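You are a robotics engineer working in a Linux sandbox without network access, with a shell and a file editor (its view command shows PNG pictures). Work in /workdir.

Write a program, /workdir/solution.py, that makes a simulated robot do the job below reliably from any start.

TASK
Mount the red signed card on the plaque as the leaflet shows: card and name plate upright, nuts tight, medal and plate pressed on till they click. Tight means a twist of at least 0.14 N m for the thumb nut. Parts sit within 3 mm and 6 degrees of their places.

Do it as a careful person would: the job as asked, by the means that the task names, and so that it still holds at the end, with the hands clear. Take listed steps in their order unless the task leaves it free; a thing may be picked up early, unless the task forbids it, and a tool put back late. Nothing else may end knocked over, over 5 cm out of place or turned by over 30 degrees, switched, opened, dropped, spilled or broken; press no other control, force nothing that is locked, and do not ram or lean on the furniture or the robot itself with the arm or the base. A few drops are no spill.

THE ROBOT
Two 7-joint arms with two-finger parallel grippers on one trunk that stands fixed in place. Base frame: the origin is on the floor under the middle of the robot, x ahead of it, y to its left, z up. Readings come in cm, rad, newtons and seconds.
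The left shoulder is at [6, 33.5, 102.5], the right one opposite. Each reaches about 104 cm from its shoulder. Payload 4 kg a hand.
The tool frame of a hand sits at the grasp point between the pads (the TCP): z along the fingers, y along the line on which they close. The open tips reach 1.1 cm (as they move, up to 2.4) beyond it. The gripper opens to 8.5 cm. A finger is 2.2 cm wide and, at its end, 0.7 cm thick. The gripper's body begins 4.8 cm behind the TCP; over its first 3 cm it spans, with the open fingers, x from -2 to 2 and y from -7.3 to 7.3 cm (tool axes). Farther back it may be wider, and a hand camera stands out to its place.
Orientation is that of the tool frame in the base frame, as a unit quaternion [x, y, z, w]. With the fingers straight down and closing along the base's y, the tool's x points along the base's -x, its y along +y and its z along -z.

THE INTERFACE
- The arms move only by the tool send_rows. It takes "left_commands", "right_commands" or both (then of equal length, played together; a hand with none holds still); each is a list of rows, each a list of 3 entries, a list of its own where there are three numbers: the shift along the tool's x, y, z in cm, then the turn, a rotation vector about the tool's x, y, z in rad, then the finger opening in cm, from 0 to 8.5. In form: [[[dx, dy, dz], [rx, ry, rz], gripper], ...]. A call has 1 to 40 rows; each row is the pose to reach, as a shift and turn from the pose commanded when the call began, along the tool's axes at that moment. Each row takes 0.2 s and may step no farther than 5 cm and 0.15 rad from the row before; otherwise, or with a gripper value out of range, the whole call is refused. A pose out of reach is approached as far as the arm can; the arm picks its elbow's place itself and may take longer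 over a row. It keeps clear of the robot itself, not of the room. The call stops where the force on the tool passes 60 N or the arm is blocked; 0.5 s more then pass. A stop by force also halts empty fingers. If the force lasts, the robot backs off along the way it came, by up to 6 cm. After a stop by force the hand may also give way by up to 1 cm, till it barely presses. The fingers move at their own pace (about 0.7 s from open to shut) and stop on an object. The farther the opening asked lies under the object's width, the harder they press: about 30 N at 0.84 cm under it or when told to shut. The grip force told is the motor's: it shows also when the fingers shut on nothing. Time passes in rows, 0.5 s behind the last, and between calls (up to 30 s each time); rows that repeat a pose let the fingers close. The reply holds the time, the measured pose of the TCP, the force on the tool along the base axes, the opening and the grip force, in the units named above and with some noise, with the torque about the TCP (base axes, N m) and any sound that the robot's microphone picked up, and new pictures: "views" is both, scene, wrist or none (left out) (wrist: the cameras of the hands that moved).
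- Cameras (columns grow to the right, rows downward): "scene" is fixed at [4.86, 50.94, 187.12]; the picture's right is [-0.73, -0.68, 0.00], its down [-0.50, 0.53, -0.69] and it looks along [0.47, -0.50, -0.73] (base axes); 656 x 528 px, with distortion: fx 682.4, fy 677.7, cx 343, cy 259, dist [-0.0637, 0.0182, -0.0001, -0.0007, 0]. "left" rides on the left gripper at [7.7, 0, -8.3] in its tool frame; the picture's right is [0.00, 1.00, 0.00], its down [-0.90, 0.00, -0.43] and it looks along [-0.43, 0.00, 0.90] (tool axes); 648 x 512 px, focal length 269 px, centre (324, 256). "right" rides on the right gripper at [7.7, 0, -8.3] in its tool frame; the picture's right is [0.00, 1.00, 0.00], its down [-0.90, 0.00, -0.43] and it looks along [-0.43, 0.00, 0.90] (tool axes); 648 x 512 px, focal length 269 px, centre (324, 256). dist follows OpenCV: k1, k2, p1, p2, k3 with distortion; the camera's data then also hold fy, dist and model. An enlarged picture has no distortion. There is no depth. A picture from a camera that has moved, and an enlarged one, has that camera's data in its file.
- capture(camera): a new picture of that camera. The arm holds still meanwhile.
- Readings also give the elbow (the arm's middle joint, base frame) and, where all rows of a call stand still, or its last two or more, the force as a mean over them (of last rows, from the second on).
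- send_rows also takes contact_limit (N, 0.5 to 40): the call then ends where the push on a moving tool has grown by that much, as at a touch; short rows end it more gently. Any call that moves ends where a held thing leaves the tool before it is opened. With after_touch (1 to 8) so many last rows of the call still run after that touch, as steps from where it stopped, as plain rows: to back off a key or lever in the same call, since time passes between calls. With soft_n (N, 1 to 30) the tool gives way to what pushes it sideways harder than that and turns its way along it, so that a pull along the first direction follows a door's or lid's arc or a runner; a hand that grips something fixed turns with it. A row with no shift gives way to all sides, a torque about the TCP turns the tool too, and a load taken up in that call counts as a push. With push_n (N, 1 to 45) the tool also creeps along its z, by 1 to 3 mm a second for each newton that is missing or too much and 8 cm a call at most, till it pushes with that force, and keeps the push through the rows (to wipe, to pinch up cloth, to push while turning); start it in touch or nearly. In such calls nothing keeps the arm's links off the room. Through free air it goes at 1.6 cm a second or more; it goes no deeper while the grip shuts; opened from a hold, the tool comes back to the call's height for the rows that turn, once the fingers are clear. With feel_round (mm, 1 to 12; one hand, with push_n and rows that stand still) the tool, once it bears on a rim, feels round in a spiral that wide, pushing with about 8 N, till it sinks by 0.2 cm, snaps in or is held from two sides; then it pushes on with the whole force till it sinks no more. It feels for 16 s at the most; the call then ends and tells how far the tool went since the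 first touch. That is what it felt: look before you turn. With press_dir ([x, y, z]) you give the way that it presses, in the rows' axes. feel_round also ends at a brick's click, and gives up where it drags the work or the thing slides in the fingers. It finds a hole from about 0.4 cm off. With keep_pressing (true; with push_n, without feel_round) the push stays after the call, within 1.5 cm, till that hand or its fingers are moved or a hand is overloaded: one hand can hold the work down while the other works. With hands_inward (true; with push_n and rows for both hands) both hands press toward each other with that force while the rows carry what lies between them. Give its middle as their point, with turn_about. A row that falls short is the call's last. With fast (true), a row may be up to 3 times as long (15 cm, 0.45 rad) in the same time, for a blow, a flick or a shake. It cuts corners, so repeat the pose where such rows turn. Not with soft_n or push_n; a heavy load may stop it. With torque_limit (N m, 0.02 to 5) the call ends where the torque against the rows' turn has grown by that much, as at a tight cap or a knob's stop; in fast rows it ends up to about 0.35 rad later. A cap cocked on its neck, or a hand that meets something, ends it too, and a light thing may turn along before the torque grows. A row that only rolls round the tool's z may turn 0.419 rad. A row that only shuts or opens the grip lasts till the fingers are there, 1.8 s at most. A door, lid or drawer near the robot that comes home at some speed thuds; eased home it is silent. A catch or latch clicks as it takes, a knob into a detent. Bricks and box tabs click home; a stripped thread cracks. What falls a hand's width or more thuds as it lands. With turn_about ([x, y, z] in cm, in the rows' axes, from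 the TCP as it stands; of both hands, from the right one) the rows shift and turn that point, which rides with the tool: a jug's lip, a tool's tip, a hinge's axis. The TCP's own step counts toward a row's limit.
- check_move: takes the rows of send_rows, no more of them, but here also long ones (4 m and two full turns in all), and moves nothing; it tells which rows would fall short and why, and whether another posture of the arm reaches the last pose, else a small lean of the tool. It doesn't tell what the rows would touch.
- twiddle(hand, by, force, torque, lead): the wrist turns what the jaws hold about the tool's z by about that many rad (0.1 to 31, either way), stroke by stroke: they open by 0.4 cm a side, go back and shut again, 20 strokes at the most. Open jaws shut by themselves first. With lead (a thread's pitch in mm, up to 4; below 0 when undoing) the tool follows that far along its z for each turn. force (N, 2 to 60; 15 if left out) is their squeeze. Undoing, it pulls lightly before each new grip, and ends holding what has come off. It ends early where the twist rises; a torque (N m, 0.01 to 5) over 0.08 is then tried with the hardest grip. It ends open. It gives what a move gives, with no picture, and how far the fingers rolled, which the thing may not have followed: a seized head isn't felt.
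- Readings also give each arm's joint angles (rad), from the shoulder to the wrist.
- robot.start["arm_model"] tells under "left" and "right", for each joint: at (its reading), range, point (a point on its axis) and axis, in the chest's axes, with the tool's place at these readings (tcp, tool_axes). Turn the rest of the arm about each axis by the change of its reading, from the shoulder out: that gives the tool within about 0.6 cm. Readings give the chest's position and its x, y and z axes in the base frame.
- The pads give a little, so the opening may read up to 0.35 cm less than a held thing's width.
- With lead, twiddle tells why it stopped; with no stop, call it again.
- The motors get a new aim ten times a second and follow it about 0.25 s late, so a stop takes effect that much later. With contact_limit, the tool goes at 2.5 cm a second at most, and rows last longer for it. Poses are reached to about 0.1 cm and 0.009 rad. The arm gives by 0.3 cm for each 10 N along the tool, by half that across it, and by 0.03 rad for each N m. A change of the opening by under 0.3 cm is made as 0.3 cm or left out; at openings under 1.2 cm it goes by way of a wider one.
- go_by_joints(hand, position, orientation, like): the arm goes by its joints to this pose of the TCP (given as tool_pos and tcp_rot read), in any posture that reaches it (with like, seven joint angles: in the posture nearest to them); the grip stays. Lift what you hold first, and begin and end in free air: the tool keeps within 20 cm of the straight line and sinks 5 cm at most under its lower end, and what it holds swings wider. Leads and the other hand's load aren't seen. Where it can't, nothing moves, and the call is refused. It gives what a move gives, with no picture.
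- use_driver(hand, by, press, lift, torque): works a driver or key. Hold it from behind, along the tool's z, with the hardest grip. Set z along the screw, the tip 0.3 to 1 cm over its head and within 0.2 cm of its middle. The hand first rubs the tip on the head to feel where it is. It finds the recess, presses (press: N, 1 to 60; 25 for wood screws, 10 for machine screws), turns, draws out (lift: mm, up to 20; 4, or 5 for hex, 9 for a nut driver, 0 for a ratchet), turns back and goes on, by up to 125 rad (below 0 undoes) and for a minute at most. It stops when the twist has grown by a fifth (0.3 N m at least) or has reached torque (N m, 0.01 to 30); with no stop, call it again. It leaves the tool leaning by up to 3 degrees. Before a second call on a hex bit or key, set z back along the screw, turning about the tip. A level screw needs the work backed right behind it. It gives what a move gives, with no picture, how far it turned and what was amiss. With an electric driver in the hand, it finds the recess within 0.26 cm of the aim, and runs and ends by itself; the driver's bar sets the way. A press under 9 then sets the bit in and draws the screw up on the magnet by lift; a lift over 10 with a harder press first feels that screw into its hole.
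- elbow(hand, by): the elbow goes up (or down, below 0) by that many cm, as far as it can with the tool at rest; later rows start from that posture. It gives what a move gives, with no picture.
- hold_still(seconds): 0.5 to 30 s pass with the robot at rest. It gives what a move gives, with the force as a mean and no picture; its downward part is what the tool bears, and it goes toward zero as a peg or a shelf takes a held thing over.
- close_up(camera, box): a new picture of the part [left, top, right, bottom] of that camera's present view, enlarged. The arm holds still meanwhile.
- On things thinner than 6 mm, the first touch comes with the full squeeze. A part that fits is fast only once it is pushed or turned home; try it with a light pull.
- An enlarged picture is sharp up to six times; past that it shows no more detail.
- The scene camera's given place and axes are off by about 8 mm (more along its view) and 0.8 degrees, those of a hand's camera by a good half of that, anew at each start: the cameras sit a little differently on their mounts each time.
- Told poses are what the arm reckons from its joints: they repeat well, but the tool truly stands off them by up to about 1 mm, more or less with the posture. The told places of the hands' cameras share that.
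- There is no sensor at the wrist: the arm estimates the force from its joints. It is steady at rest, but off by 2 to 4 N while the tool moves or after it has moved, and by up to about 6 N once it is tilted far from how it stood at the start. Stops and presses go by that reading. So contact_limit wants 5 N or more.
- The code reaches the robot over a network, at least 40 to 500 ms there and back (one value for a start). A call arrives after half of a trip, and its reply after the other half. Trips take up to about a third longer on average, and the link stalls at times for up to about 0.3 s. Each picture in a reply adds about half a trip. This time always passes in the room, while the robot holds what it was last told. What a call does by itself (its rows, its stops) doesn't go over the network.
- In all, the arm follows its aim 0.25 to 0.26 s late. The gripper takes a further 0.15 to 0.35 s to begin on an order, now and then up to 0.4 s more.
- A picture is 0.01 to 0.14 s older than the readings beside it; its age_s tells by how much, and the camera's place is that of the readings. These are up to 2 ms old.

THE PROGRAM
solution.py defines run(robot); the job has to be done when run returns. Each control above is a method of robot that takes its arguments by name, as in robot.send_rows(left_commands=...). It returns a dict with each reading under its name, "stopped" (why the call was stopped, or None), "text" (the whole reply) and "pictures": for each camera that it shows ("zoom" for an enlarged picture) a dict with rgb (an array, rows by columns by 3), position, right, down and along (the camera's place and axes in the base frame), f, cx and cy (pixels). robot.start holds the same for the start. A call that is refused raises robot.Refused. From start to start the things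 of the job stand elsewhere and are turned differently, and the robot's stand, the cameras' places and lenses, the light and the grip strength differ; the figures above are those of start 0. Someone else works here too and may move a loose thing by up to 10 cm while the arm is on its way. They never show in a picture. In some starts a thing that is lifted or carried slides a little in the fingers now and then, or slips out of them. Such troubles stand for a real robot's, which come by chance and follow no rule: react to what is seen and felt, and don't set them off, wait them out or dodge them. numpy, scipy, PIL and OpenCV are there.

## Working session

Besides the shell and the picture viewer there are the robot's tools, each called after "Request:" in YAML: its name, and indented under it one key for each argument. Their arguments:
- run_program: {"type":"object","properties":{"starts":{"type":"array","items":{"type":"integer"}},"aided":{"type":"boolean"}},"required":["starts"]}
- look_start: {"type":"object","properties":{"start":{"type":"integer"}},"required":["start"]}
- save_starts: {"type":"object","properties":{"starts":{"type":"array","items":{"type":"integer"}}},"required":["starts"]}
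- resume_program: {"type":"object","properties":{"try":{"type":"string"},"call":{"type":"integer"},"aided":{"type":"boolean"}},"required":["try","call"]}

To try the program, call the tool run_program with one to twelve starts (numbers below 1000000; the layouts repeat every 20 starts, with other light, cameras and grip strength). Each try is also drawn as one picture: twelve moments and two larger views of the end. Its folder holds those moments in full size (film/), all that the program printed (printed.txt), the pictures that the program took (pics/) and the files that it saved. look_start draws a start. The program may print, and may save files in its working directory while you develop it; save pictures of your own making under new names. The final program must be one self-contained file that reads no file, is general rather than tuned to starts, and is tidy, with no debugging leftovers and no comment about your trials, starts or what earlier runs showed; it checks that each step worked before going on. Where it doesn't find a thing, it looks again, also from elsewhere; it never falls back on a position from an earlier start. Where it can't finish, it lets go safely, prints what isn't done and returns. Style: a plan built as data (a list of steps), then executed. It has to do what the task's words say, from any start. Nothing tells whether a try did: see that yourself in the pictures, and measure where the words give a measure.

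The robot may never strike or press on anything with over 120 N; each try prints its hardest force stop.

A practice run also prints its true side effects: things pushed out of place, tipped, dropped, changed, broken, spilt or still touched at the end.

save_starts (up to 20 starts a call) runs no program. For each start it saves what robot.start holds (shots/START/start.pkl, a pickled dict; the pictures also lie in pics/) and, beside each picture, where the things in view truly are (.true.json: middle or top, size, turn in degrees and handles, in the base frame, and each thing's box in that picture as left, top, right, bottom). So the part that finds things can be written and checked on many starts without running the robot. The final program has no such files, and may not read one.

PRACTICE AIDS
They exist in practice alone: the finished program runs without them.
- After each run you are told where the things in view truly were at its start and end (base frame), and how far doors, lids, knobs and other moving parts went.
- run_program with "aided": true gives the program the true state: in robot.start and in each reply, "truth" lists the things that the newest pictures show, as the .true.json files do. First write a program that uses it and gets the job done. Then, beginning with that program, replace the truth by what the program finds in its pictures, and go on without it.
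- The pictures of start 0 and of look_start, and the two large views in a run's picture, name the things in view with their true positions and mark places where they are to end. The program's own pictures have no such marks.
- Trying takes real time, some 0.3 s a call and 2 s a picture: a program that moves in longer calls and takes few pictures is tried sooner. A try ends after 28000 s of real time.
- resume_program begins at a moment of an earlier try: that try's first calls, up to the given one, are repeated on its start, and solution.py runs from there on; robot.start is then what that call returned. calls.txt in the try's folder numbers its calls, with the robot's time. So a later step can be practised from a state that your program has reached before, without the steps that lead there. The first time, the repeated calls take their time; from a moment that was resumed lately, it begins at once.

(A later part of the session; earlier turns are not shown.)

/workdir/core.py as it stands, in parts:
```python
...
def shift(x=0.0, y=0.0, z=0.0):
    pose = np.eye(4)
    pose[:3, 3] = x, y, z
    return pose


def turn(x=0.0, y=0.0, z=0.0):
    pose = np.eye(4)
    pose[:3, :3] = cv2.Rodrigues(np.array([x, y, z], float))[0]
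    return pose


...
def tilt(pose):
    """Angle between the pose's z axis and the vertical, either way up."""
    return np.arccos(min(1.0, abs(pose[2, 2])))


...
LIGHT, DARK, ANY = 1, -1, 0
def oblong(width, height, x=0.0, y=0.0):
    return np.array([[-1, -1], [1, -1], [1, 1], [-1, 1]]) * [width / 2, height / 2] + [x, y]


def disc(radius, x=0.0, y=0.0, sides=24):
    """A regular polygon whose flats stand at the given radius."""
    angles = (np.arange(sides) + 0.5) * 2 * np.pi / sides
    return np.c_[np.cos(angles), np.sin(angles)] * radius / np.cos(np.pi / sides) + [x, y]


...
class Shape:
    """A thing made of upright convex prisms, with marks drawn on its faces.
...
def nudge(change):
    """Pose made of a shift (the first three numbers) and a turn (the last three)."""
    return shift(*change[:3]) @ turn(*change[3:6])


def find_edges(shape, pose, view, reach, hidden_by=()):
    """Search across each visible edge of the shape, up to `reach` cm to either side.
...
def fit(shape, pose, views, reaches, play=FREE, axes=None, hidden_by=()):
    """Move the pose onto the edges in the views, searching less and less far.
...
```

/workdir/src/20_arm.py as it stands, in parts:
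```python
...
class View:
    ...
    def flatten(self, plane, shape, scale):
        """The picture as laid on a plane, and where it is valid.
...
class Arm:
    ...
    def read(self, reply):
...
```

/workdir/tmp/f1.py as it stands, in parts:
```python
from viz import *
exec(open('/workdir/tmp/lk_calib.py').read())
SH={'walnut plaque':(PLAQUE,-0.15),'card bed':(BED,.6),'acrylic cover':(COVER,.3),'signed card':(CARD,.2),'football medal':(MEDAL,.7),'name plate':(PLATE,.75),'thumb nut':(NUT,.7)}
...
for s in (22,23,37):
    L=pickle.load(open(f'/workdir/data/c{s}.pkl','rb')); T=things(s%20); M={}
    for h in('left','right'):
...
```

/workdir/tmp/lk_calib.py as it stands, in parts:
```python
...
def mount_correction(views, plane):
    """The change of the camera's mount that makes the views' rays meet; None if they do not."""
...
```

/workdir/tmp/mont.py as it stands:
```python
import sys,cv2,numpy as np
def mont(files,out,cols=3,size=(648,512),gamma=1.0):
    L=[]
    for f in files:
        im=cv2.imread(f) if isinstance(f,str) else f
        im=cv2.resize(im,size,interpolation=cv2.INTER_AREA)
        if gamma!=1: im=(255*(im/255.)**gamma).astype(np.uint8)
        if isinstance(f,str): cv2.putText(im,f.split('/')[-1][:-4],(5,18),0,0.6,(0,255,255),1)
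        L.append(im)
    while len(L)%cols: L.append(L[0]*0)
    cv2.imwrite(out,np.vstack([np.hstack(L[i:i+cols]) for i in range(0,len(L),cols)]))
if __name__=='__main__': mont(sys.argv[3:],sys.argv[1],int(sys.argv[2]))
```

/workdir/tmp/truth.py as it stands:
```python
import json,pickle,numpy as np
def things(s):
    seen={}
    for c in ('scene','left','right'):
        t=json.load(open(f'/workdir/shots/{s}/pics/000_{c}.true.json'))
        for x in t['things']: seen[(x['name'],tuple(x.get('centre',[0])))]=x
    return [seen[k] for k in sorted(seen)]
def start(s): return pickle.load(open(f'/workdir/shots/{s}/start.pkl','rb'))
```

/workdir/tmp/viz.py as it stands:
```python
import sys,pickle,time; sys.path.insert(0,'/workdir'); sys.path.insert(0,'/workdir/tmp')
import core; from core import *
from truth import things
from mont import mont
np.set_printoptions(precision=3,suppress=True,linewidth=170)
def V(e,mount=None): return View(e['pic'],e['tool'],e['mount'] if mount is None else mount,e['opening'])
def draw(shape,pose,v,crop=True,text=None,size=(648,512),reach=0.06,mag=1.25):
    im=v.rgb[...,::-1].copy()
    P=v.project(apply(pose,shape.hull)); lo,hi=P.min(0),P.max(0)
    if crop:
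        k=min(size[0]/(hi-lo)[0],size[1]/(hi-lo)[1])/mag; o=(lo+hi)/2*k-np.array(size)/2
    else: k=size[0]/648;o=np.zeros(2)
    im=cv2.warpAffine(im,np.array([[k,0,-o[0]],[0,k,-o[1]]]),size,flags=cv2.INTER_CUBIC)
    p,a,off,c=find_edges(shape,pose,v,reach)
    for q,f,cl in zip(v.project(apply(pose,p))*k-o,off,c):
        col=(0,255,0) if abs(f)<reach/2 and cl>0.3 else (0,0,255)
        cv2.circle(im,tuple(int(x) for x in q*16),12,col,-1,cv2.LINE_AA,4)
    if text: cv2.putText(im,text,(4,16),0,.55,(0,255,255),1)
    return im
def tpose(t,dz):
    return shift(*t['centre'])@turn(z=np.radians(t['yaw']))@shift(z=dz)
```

View /workdir/tmp/a.png

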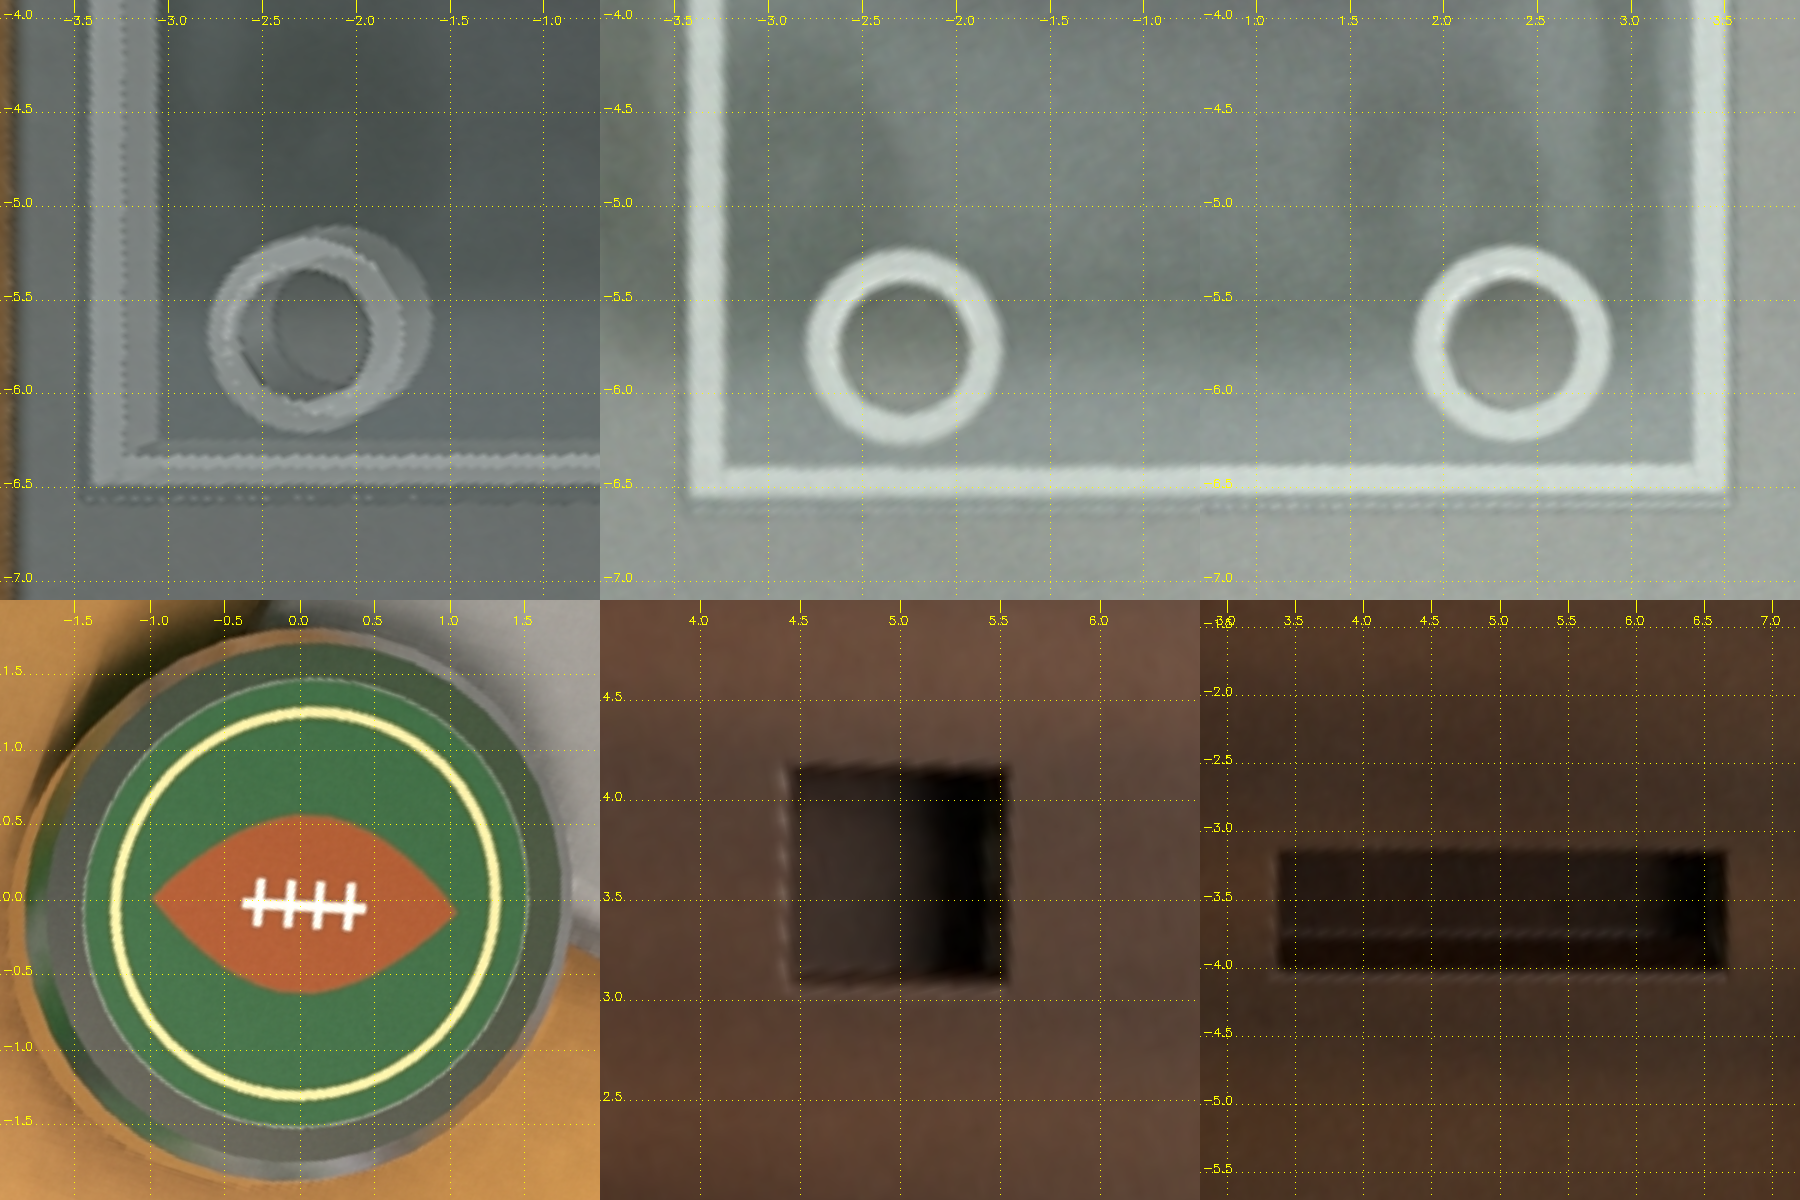

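```bash
cd /workdir/tmp && cat > dims.py <<'EOF'
from viz import *
def ball(a,b,e):
    u=np.linspace(-1,1,13); top=np.c_[-a*u,b*(1-abs(u)**e)]
    return np.vstack([top[:-1],-top[:-1]])
B={
'walnut plaque':(dict(w=18,h=16,t=2.2,sr=.3,sh=2.38,fx=-3.9,sx=2.3,sy=5.7,q=1.1,qx=5,qy=3.6,a=3.3,b=.9,ax=5,ay=-3.6),
  lambda w,h,t,sr,sh,fx,sx,sy,q,qx,qy,a,b,ax,ay:Shape([(oblong(w,h),-t,0,DARK)]+[(disc(sr,fx+i*sx,j*sy,16),0,sh,ANY) for i in(-1,1) for j in(-1,1)],[(oblong(q,q,qx,qy),0,DARK),(oblong(a,b,ax,ay),0,DARK)],.253)),
'card bed':(dict(w=7,h=13.2,t=1.2,f=.4,e=2.08,r=.35,sx=2.3,sy=5.7),
  lambda w,h,t,f,e,r,sx,sy:Shape([(oblong(w,h),-t,-f,DARK)]+[(oblong(w,e,0,j*(h-e)/2),-.5,0,DARK) for j in(-1,1)]+[(oblong(.25,1.7,i*(w-.25)/2,y),-.5,0,DARK) for i in(-1,1) for y in(-3.75,3.75)],[(disc(r,i*sx,j*sy,16),0,ANY) for i in(-1,1) for j in(-1,1)],.203)),
'acrylic cover':(dict(w=3.37,h=6.47,b=.16,t=.6,R=.52,r=.36,sx=2.3,sy=5.7),
  lambda w,h,b,t,R,r,sx,sy:Shape([(oblong(b,2*h+b,x),-t,0,LIGHT) for x in(-w,w)]+[(oblong(2*w+b,b,0,y),-t,0,LIGHT) for y in(-h,h)]+[(disc(R,i*sx,j*sy,16),-t,0,LIGHT) for i in(-1,1) for j in(-1,1)],[(disc(r,i*sx,j*sy,16),0,DARK) for i in(-1,1) for j in(-1,1)],.203)),
'signed card':(dict(w=6.35,h=8.89,t=.3,a=5.83,b=5.58,x=0,y=1.36),lambda w,h,t,a,b,x,y:Shape([(oblong(w,h),-t,0,LIGHT)],[(oblong(a,b,x,y),0,DARK)],.203)),
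'thumb nut':(dict(R=1.02,h=1.0,c=.65,H=1.4,r=.33),lambda R,h,c,H,r:Shape([(disc(R,sides=12),-h,0,ANY),(disc(c),-H,-.9,ANY)],[(disc(r),0,DARK)],.103)),
'football medal':(dict(R=1.79,h=.7,k=.1,ro=1.305,ri=1.235,a=1.01,b=.6,e=1.9),lambda R,h,k,ro,ri,a,b,e:Shape([(disc(R,sides=36),-h,-k,ANY),(disc(1.68,sides=36),-.2,0,ANY)],[(disc(ro,sides=64),0,LIGHT),(disc(ri,sides=64),0,DARK),(ball(a,b,e),0,ANY)],.153)),
'name plate':(dict(w=5.4,h=2.6,t=.7),lambda w,h,t:Shape([(oblong(w,h),-t,0,ANY)],[],.103))}
def solve(name,data,fixed=(),show=None):
    d,mk=B[name]; d=dict(d); keys=[k for k in d if k not in fixed]; poses=[p for p,_ in data]
    for it,reach in enumerate((.15,.1,.07,.05,.05,.04,.04,.04)):
        sh=mk(**d); G=[(mk(**{**d,k:d[k]+1e-5}).points-sh.points)/1e-5 for k in keys]; G=np.stack(G,-1)
        lut={tuple(p):i for i,p in enumerate(sh.points)}; J=[];r=[];w=[]
        for n,(_,vs) in enumerate(data):
            if it==0:
                ys=np.arange(3)*np.pi/18 if 'nut' in name else [0]
                poses[n]=max((fit(sh,poses[n]@turn(z=y),vs,(.25,.15,.1,.06,.04)) for y in ys),key=lambda f:f.score).pose
            P=poses[n]
            for v in vs:
                p,a,o,c=find_edges(sh,P,v,reach); a=a@P[:3,:3]; j=np.zeros((len(p),6*len(data)+len(keys)))
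                j[:,6*n:6*n+6]=np.c_[a,np.cross(p,a)]; j[:,6*len(data):]=np.einsum('ni,nik->nk',a,G[[lut[tuple(x)] for x in p]])
                J.append(j);r.append(o);w.append(c**2)
        J=np.vstack(J);r=np.hstack(r);w0=np.hstack(w);x=np.zeros(J.shape[1])
        for _ in range(5):
            w=w0/(1+((r-J@x)/(.4*reach))**2)**2; x=np.linalg.solve(J.T*w@J+.02*np.eye(len(x)),J.T*w@r)
        poses=[p@nudge(x[6*n:6*n+6]) for n,p in enumerate(poses)]
        for k,v in zip(keys,x[6*len(data):]): d[k]+=v
    print(name,{k:round(float(v),3) for k,v in d.items()},'tilts',np.round([np.degrees(tilt(p)) for p in poses],1),'z',np.round([p[2,3] for p in poses],2))
    print('   scores',np.round([fit(mk(**d),p,vs,[.04]).score for p,(_,vs) in zip(poses,data)],2))
    return mk(**d),poses
if __name__=='__main__':
    out=pickle.load(open('f1.pkl','rb'))
    for n in B:
        data=[(p,vs) for s,m,p,vs in out if m==n]
        if n=='acrylic cover': data=[(tpose([t for t in things(s%20) if t['name']==n][0],.3),vs) for s,m,p,vs in out if m==n]
        solve(n,data,{'walnut plaque':('t',),'signed card':()}.get(n,()))
EOF
python3 dims.py
```

```text
walnut plaque {'w': 18.007, 'h': 16.004, 't': 2.2, 'sr': 0.305, 'sh': 2.454, 'fx': -3.993, 'sx': 2.3, 'sy': 5.687, 'q': 1.085, 'qx': 5.003, 'qy': 3.617, 'a': 3.288, 'b': 0.893, 'ax': 5.017, 'ay': -3.596} tilts [0.4 0.3 0.3] z [95.1  95.19 95.17]
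   scores [0.43 0.44 0.62]
card bed {'w': 6.973, 'h': 13.194, 't': 0.986, 'f': 0.364, 'e': 2.24, 'r': 0.346, 'sx': 2.301, 'sy': 5.698} tilts [0.3 0.  0.6] z [96.08 96.12 96.1 ]
   scores [0.48 0.59 0.51]
acrylic cover {'w': 3.372, 'h': 6.438, 'b': 0.159, 't': 0.432, 'R': 0.513, 'r': 0.353, 'sx': 2.306, 'sy': 5.712} tilts [0.4 0.4 0.4] z [95.47 95.46 95.46]
   scores [0.68 0.68 0.54]
signed card {'w': 6.386, 'h': 8.953, 't': -0.003, 'a': 5.873, 'b': 5.619, 'x': -0.009, 'y': 1.402} tilts [0.2 0.3 0.2] z [95.15 95.18 95.21]
   scores [0. 0. 0.]
thumb nut {'R': 1.02, 'h': 1.009, 'c': 0.648, 'H': 1.407, 'r': 0.33} tilts [ 0.1  0.1 89.  89.5  0.3 89.7  0.2  0.7  0.3  0.2  0.2  0.5] z [94.38 94.44 94.13 93.93 93.03 94.01 95.22 94.3  95.18 95.23 94.32 94.41]
   scores [0.86 0.81 0.61 0.73 0.73 0.74 0.82 0.72 0.64 0.82 0.77 0.64]
football medal {'R': 1.798, 'h': 0.706, 'k': 0.153, 'ro': 1.269, 'ri': 1.202, 'a': 1.005, 'b': 0.581, 'e': 1.927} tilts [27.2  0.3  3.9] z [95.45 95.28 94.56]
   scores [0.71 0.78 0.83]
name plate {'w': 5.39, 'h': 2.594, 't': 0.736} tilts [ 0.8  0.6 27.1] z [94.37 95.15 94.6 ]
   scores [0.69 0.65 0.55]
```

```bash
cd /workdir/tmp && python3 -c "
from truth import *
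for s in range(20):
    T=things(s); g=lambda n:[t for t in T if t['name']==n]
    f=lambda t:'(%.0f,%.0f,%d)'%(t['centre'][0],t['centre'][1],t['yaw'])
    print(s,'P',*map(f,g('walnut plaque')),'L',*map(f,g('card plaque leaflet')),'R',*map(f,g('parts rest')),'tilts',[t['tilt'] for t in g('thumb nut')],[t['tilt'] for t in g('football medal')+g('name plate')])
"; cd ..
grep -n "twiddle" -r runs/007_start0/calls.txt | head; grep -n -i "stroke\|joint" runs/007_start0/printed.txt | cut -c1-260 | tail -12
```

```text
0 P (57,-8,-89) L R (52,-29,-89) tilts [0, 15, 0, 0] [9, 0]
1 P (40,-14,-97) L (61,-5,-91) R (38,-36,-90) (39,10,-90) tilts [0, 50, 16, 0] [0, 0]
2 P (50,-8,-99) L (71,5,-90) R (48,-33,-95) (49,15,-90) tilts [0, 0, 90, 90] [26, 0]
3 P (59,-15,-174) L R (57,-40,-88) (59,7,-94) tilts [180, 90, 0, 0] [0, 0]
4 P (44,6,-86) L (66,12,-89) R (44,-16,-91) (44,30,-90) tilts [0, 0, 0, 0] [0, 0]
5 P (45,7,-89) L (66,10,-89) R (43,-18,-87) (44,30,-90) tilts [18, 0, 0, 0] [0, 0]
6 P (44,-4,-91) L (67,3,-90) R (44,22,-89) (45,-25,-90) tilts [0, 0, 0, 0] [0, 0]
7 P (50,7,-92) L (71,10,-89) R (49,-20,-89) (49,30,-90) tilts [0, 0, 0, 0] [3, 23]
8 P (40,-3,-96) L (61,1,-90) R (39,-26,-90) (39,20,-89) tilts [90, 0, 0, 0] [0, 0]
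9 P (49,-14,-91) L (71,-9,-90) R (49,-35,-95) (49,10,-90) tilts [0, 0, 0, 0] [0, 0]
10 P (55,6,96) L R (54,29,-86) tilts [90, 0, 0, 0] [0, 0]
11 P (46,3,-86) L (66,6,-90) R (42,-20,-91) (44,25,-90) tilts [0, 0, 0, 0] [0, 0]
12 P (39,-7,-4) L (61,-4,-88) R (37,-30,-89) (39,15,-90) tilts [18, 0, 0, 0] [0, 0]
13 P (50,-2,-95) L (71,1,-90) R (48,-27,-91) (49,20,-90) tilts [0, 16, 0, 0] [0, 0]
14 P (36,0,-3) L (62,7,-91) R (39,25,-90) (40,-21,-90) tilts [0, 0, 0, 0] [0, 34]
15 P (59,-4,-91) L (80,-1,-89) R (58,-26,-90) tilts [17, 0, 0, 0] [11, 0]
16 P (51,4,-93) L (71,6,-90) R (49,-25,-92) (49,25,-90) tilts [90, 0, 0, 0] [0, 7]
17 P (38,2,173) L (61,4,-92) R (37,24,-92) (39,-22,-92) tilts [0, 0, 0, 0] [4, 28]
18 P (46,-10,86) L (71,-6,-92) R (49,-32,-87) (49,15,-90) tilts [0, 0, 0, 0] [26, 34]
19 P (52,1,-93) L R (54,-21,-90) (54,25,-90) tilts [0, 0, 0, 0] [26, 0]
61:61 159.0 s twiddle
63:63 234.1 s twiddle
65:65 250.4 s twiddle
67:67 264.6 s twiddle
4:card grip 44.5 [ 55.92 -34.47  96.84] q7 2.7 op 6.36 18.0 F [-2.5  0.1  1.7] [-0.01, -0.37, -0.01] ["right joints allow a turn about the tool's z of: [6.283, -0.698]"]
5:card down 53.3 [ 56.65  -7.65 100.6 ] q7 2.124 op 6.36 17.8 F [-3.6  3.  -0.2] [-0.37, -0.57, 0.18] ['right hand out of reach, approached as far as the arm can: row 4 (row 4: joint 1 at its end (1 is at the shoulder); short by 0.4 cm and 0.017 rad)', "right 
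6:card open 55.7 [ 56.64  -7.65 100.59] q7 2.124 op 7.68 0.1 F [-3.4  2.9  0. ] [-0.35, -0.53, 0.18] ["right joints allow a turn about the tool's z of: [5.061, -0.873]"]
7:cover grip 66.5 [56.53 20.16 96.66] q7 2.971 op 7.0 17.7 F [ 0.1 -0.1  3.8] [0.14, -0.02, 0.11] ["left joints allow a turn about the tool's z of: [0.873, -6.283]"]
8:cover down 77.2 [56.46 -4.11 98.28] q7 2.539 op 7.0 17.6 F [ 0.2 -0.4  0.7] [0.09, 0.04, 0.19] ["left joints allow a turn about the tool's z of: [0.524, -5.934]", "stopped in row 15 (left hand): the force on the tool changed by as much as was asked; the comm
9:cover open 79.5 [56.46 -4.11 98.27] q7 2.539 op 8.52 0.0 F [ 0.1 -0.6  0.2] [0.08, 0.07, 0.14] ["left joints allow a turn about the tool's z of: [0.524, -5.934]"]
10:nut grip 88.5 [44.11  0.69 95.79] q7 2.381 op 2.08 17.7 F [-0.1 -1.2 -1.4] [0.11, -0.05, -0.04] ["left joints allow a turn about the tool's z of: [1.571, -6.283]"]
11:nut down 97.5 [ 50.68  -6.57 100.44] q7 1.026 op 2.08 17.4 F [-0.7 -0.5  0.3] [0.19, -0.36, 0.21] ["left joints allow a turn about the tool's z of: [2.269, -4.363]", "stopped in row 8 (left hand): the force on the tool changed by as much as was asked; the c
12:tw 159.0 [ 50.65  -6.48 100.11] q7 2.56 op 3.24 0.1 F [-0.9 -1.4  0.1] [0.19, -0.35, 0.04] ['fingers rolled: 14.486', 'strokes: 6']
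13:tw 234.1 [50.66 -6.47 99.96] q7 1.559 op 3.08 0.1 F [-1.1  0.5 -0.3] [-0.03, -0.31, 0.04] ['fingers rolled: 12.06', 'strokes: 7', 'stopped: the twist at the wrist rose to the torque asked for']
14:tw 250.4 [50.71 -6.44 99.97] q7 1.857 op 3.16 0.1 F [-1.2  1.8  0.5] [-0.26, -0.3, -0.07] ['fingers rolled: 0.977', 'strokes: 2', 'stopped: the twist at the wrist rose to the torque asked for']
15:tw 264.6 [50.7  -6.45 99.97] q7 2.311 op 2.96 0.1 F [ 0.9 -1.4 -0.7] [0.3, -0.1, 0.01] ['fingers rolled: 0.297', 'strokes: 2', 'stopped: the twist at the wrist rose to the torque asked for']
```

```bash
cd /workdir/tmp && cat > f3.py <<'EOF'
from viz import *
exec(open('/workdir/tmp/lk_calib.py').read())
def flat(v,pose,cx,cy,half,step):
    S=300/half; im=v.flatten(pose@shift(cx,cy)@turn(x=np.pi),(600,600),S)[0][...,::-1].copy()
    for t in np.arange(-20,20,step):
        u=int(round(299.5+(t-cx)*S)); w=int(round(299.5-(t-cy)*S))
        if 0<u<600: cv2.putText(im,f'{t:.0f}',(u-6,14),0,.4,(0,255,255)); im[::6,u]=(0,255,255)
        if 0<w<600: cv2.putText(im,f'{t:.0f}',(2,w),0,.4,(0,255,255)); im[w,::6]=(0,255,255)
    return im
ims=[]
for h,side in(('right',-1),('left',1)):
  for s in (22,23,37):
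    L=pickle.load(open(f'/workdir/data/c{s}.pkl','rb')); T=things(s%20)
    es=[e for e in L if e['tag']=='cal' and e['hand']==h]
    for sel in ([1,0,2,3,4,5,6,7],[1,0,2,3,5,7],[1,0,3,6,7]):
        vs=[V(es[i]) for i in sel]; c=mount_correction(vs,shift(vs[0].eye[0],vs[0].eye[1],95))
        if c is not None: M=es[0]['mount']@c; break
    t=max([t for t in T if t['name']=='parts rest'],key=lambda t:side*t['centre'][1])
    e=[e for e in L if e['tag']=='survey' and e['hand']==h][0]
    ims.append(flat(V(e,M),tpose(t,1.0 if h=='left' else 0.7),0,0,11,2))
mont(ims,'a.png',3,(600,600))
EOF
python3 f3.py
```

```text
(no output)
```

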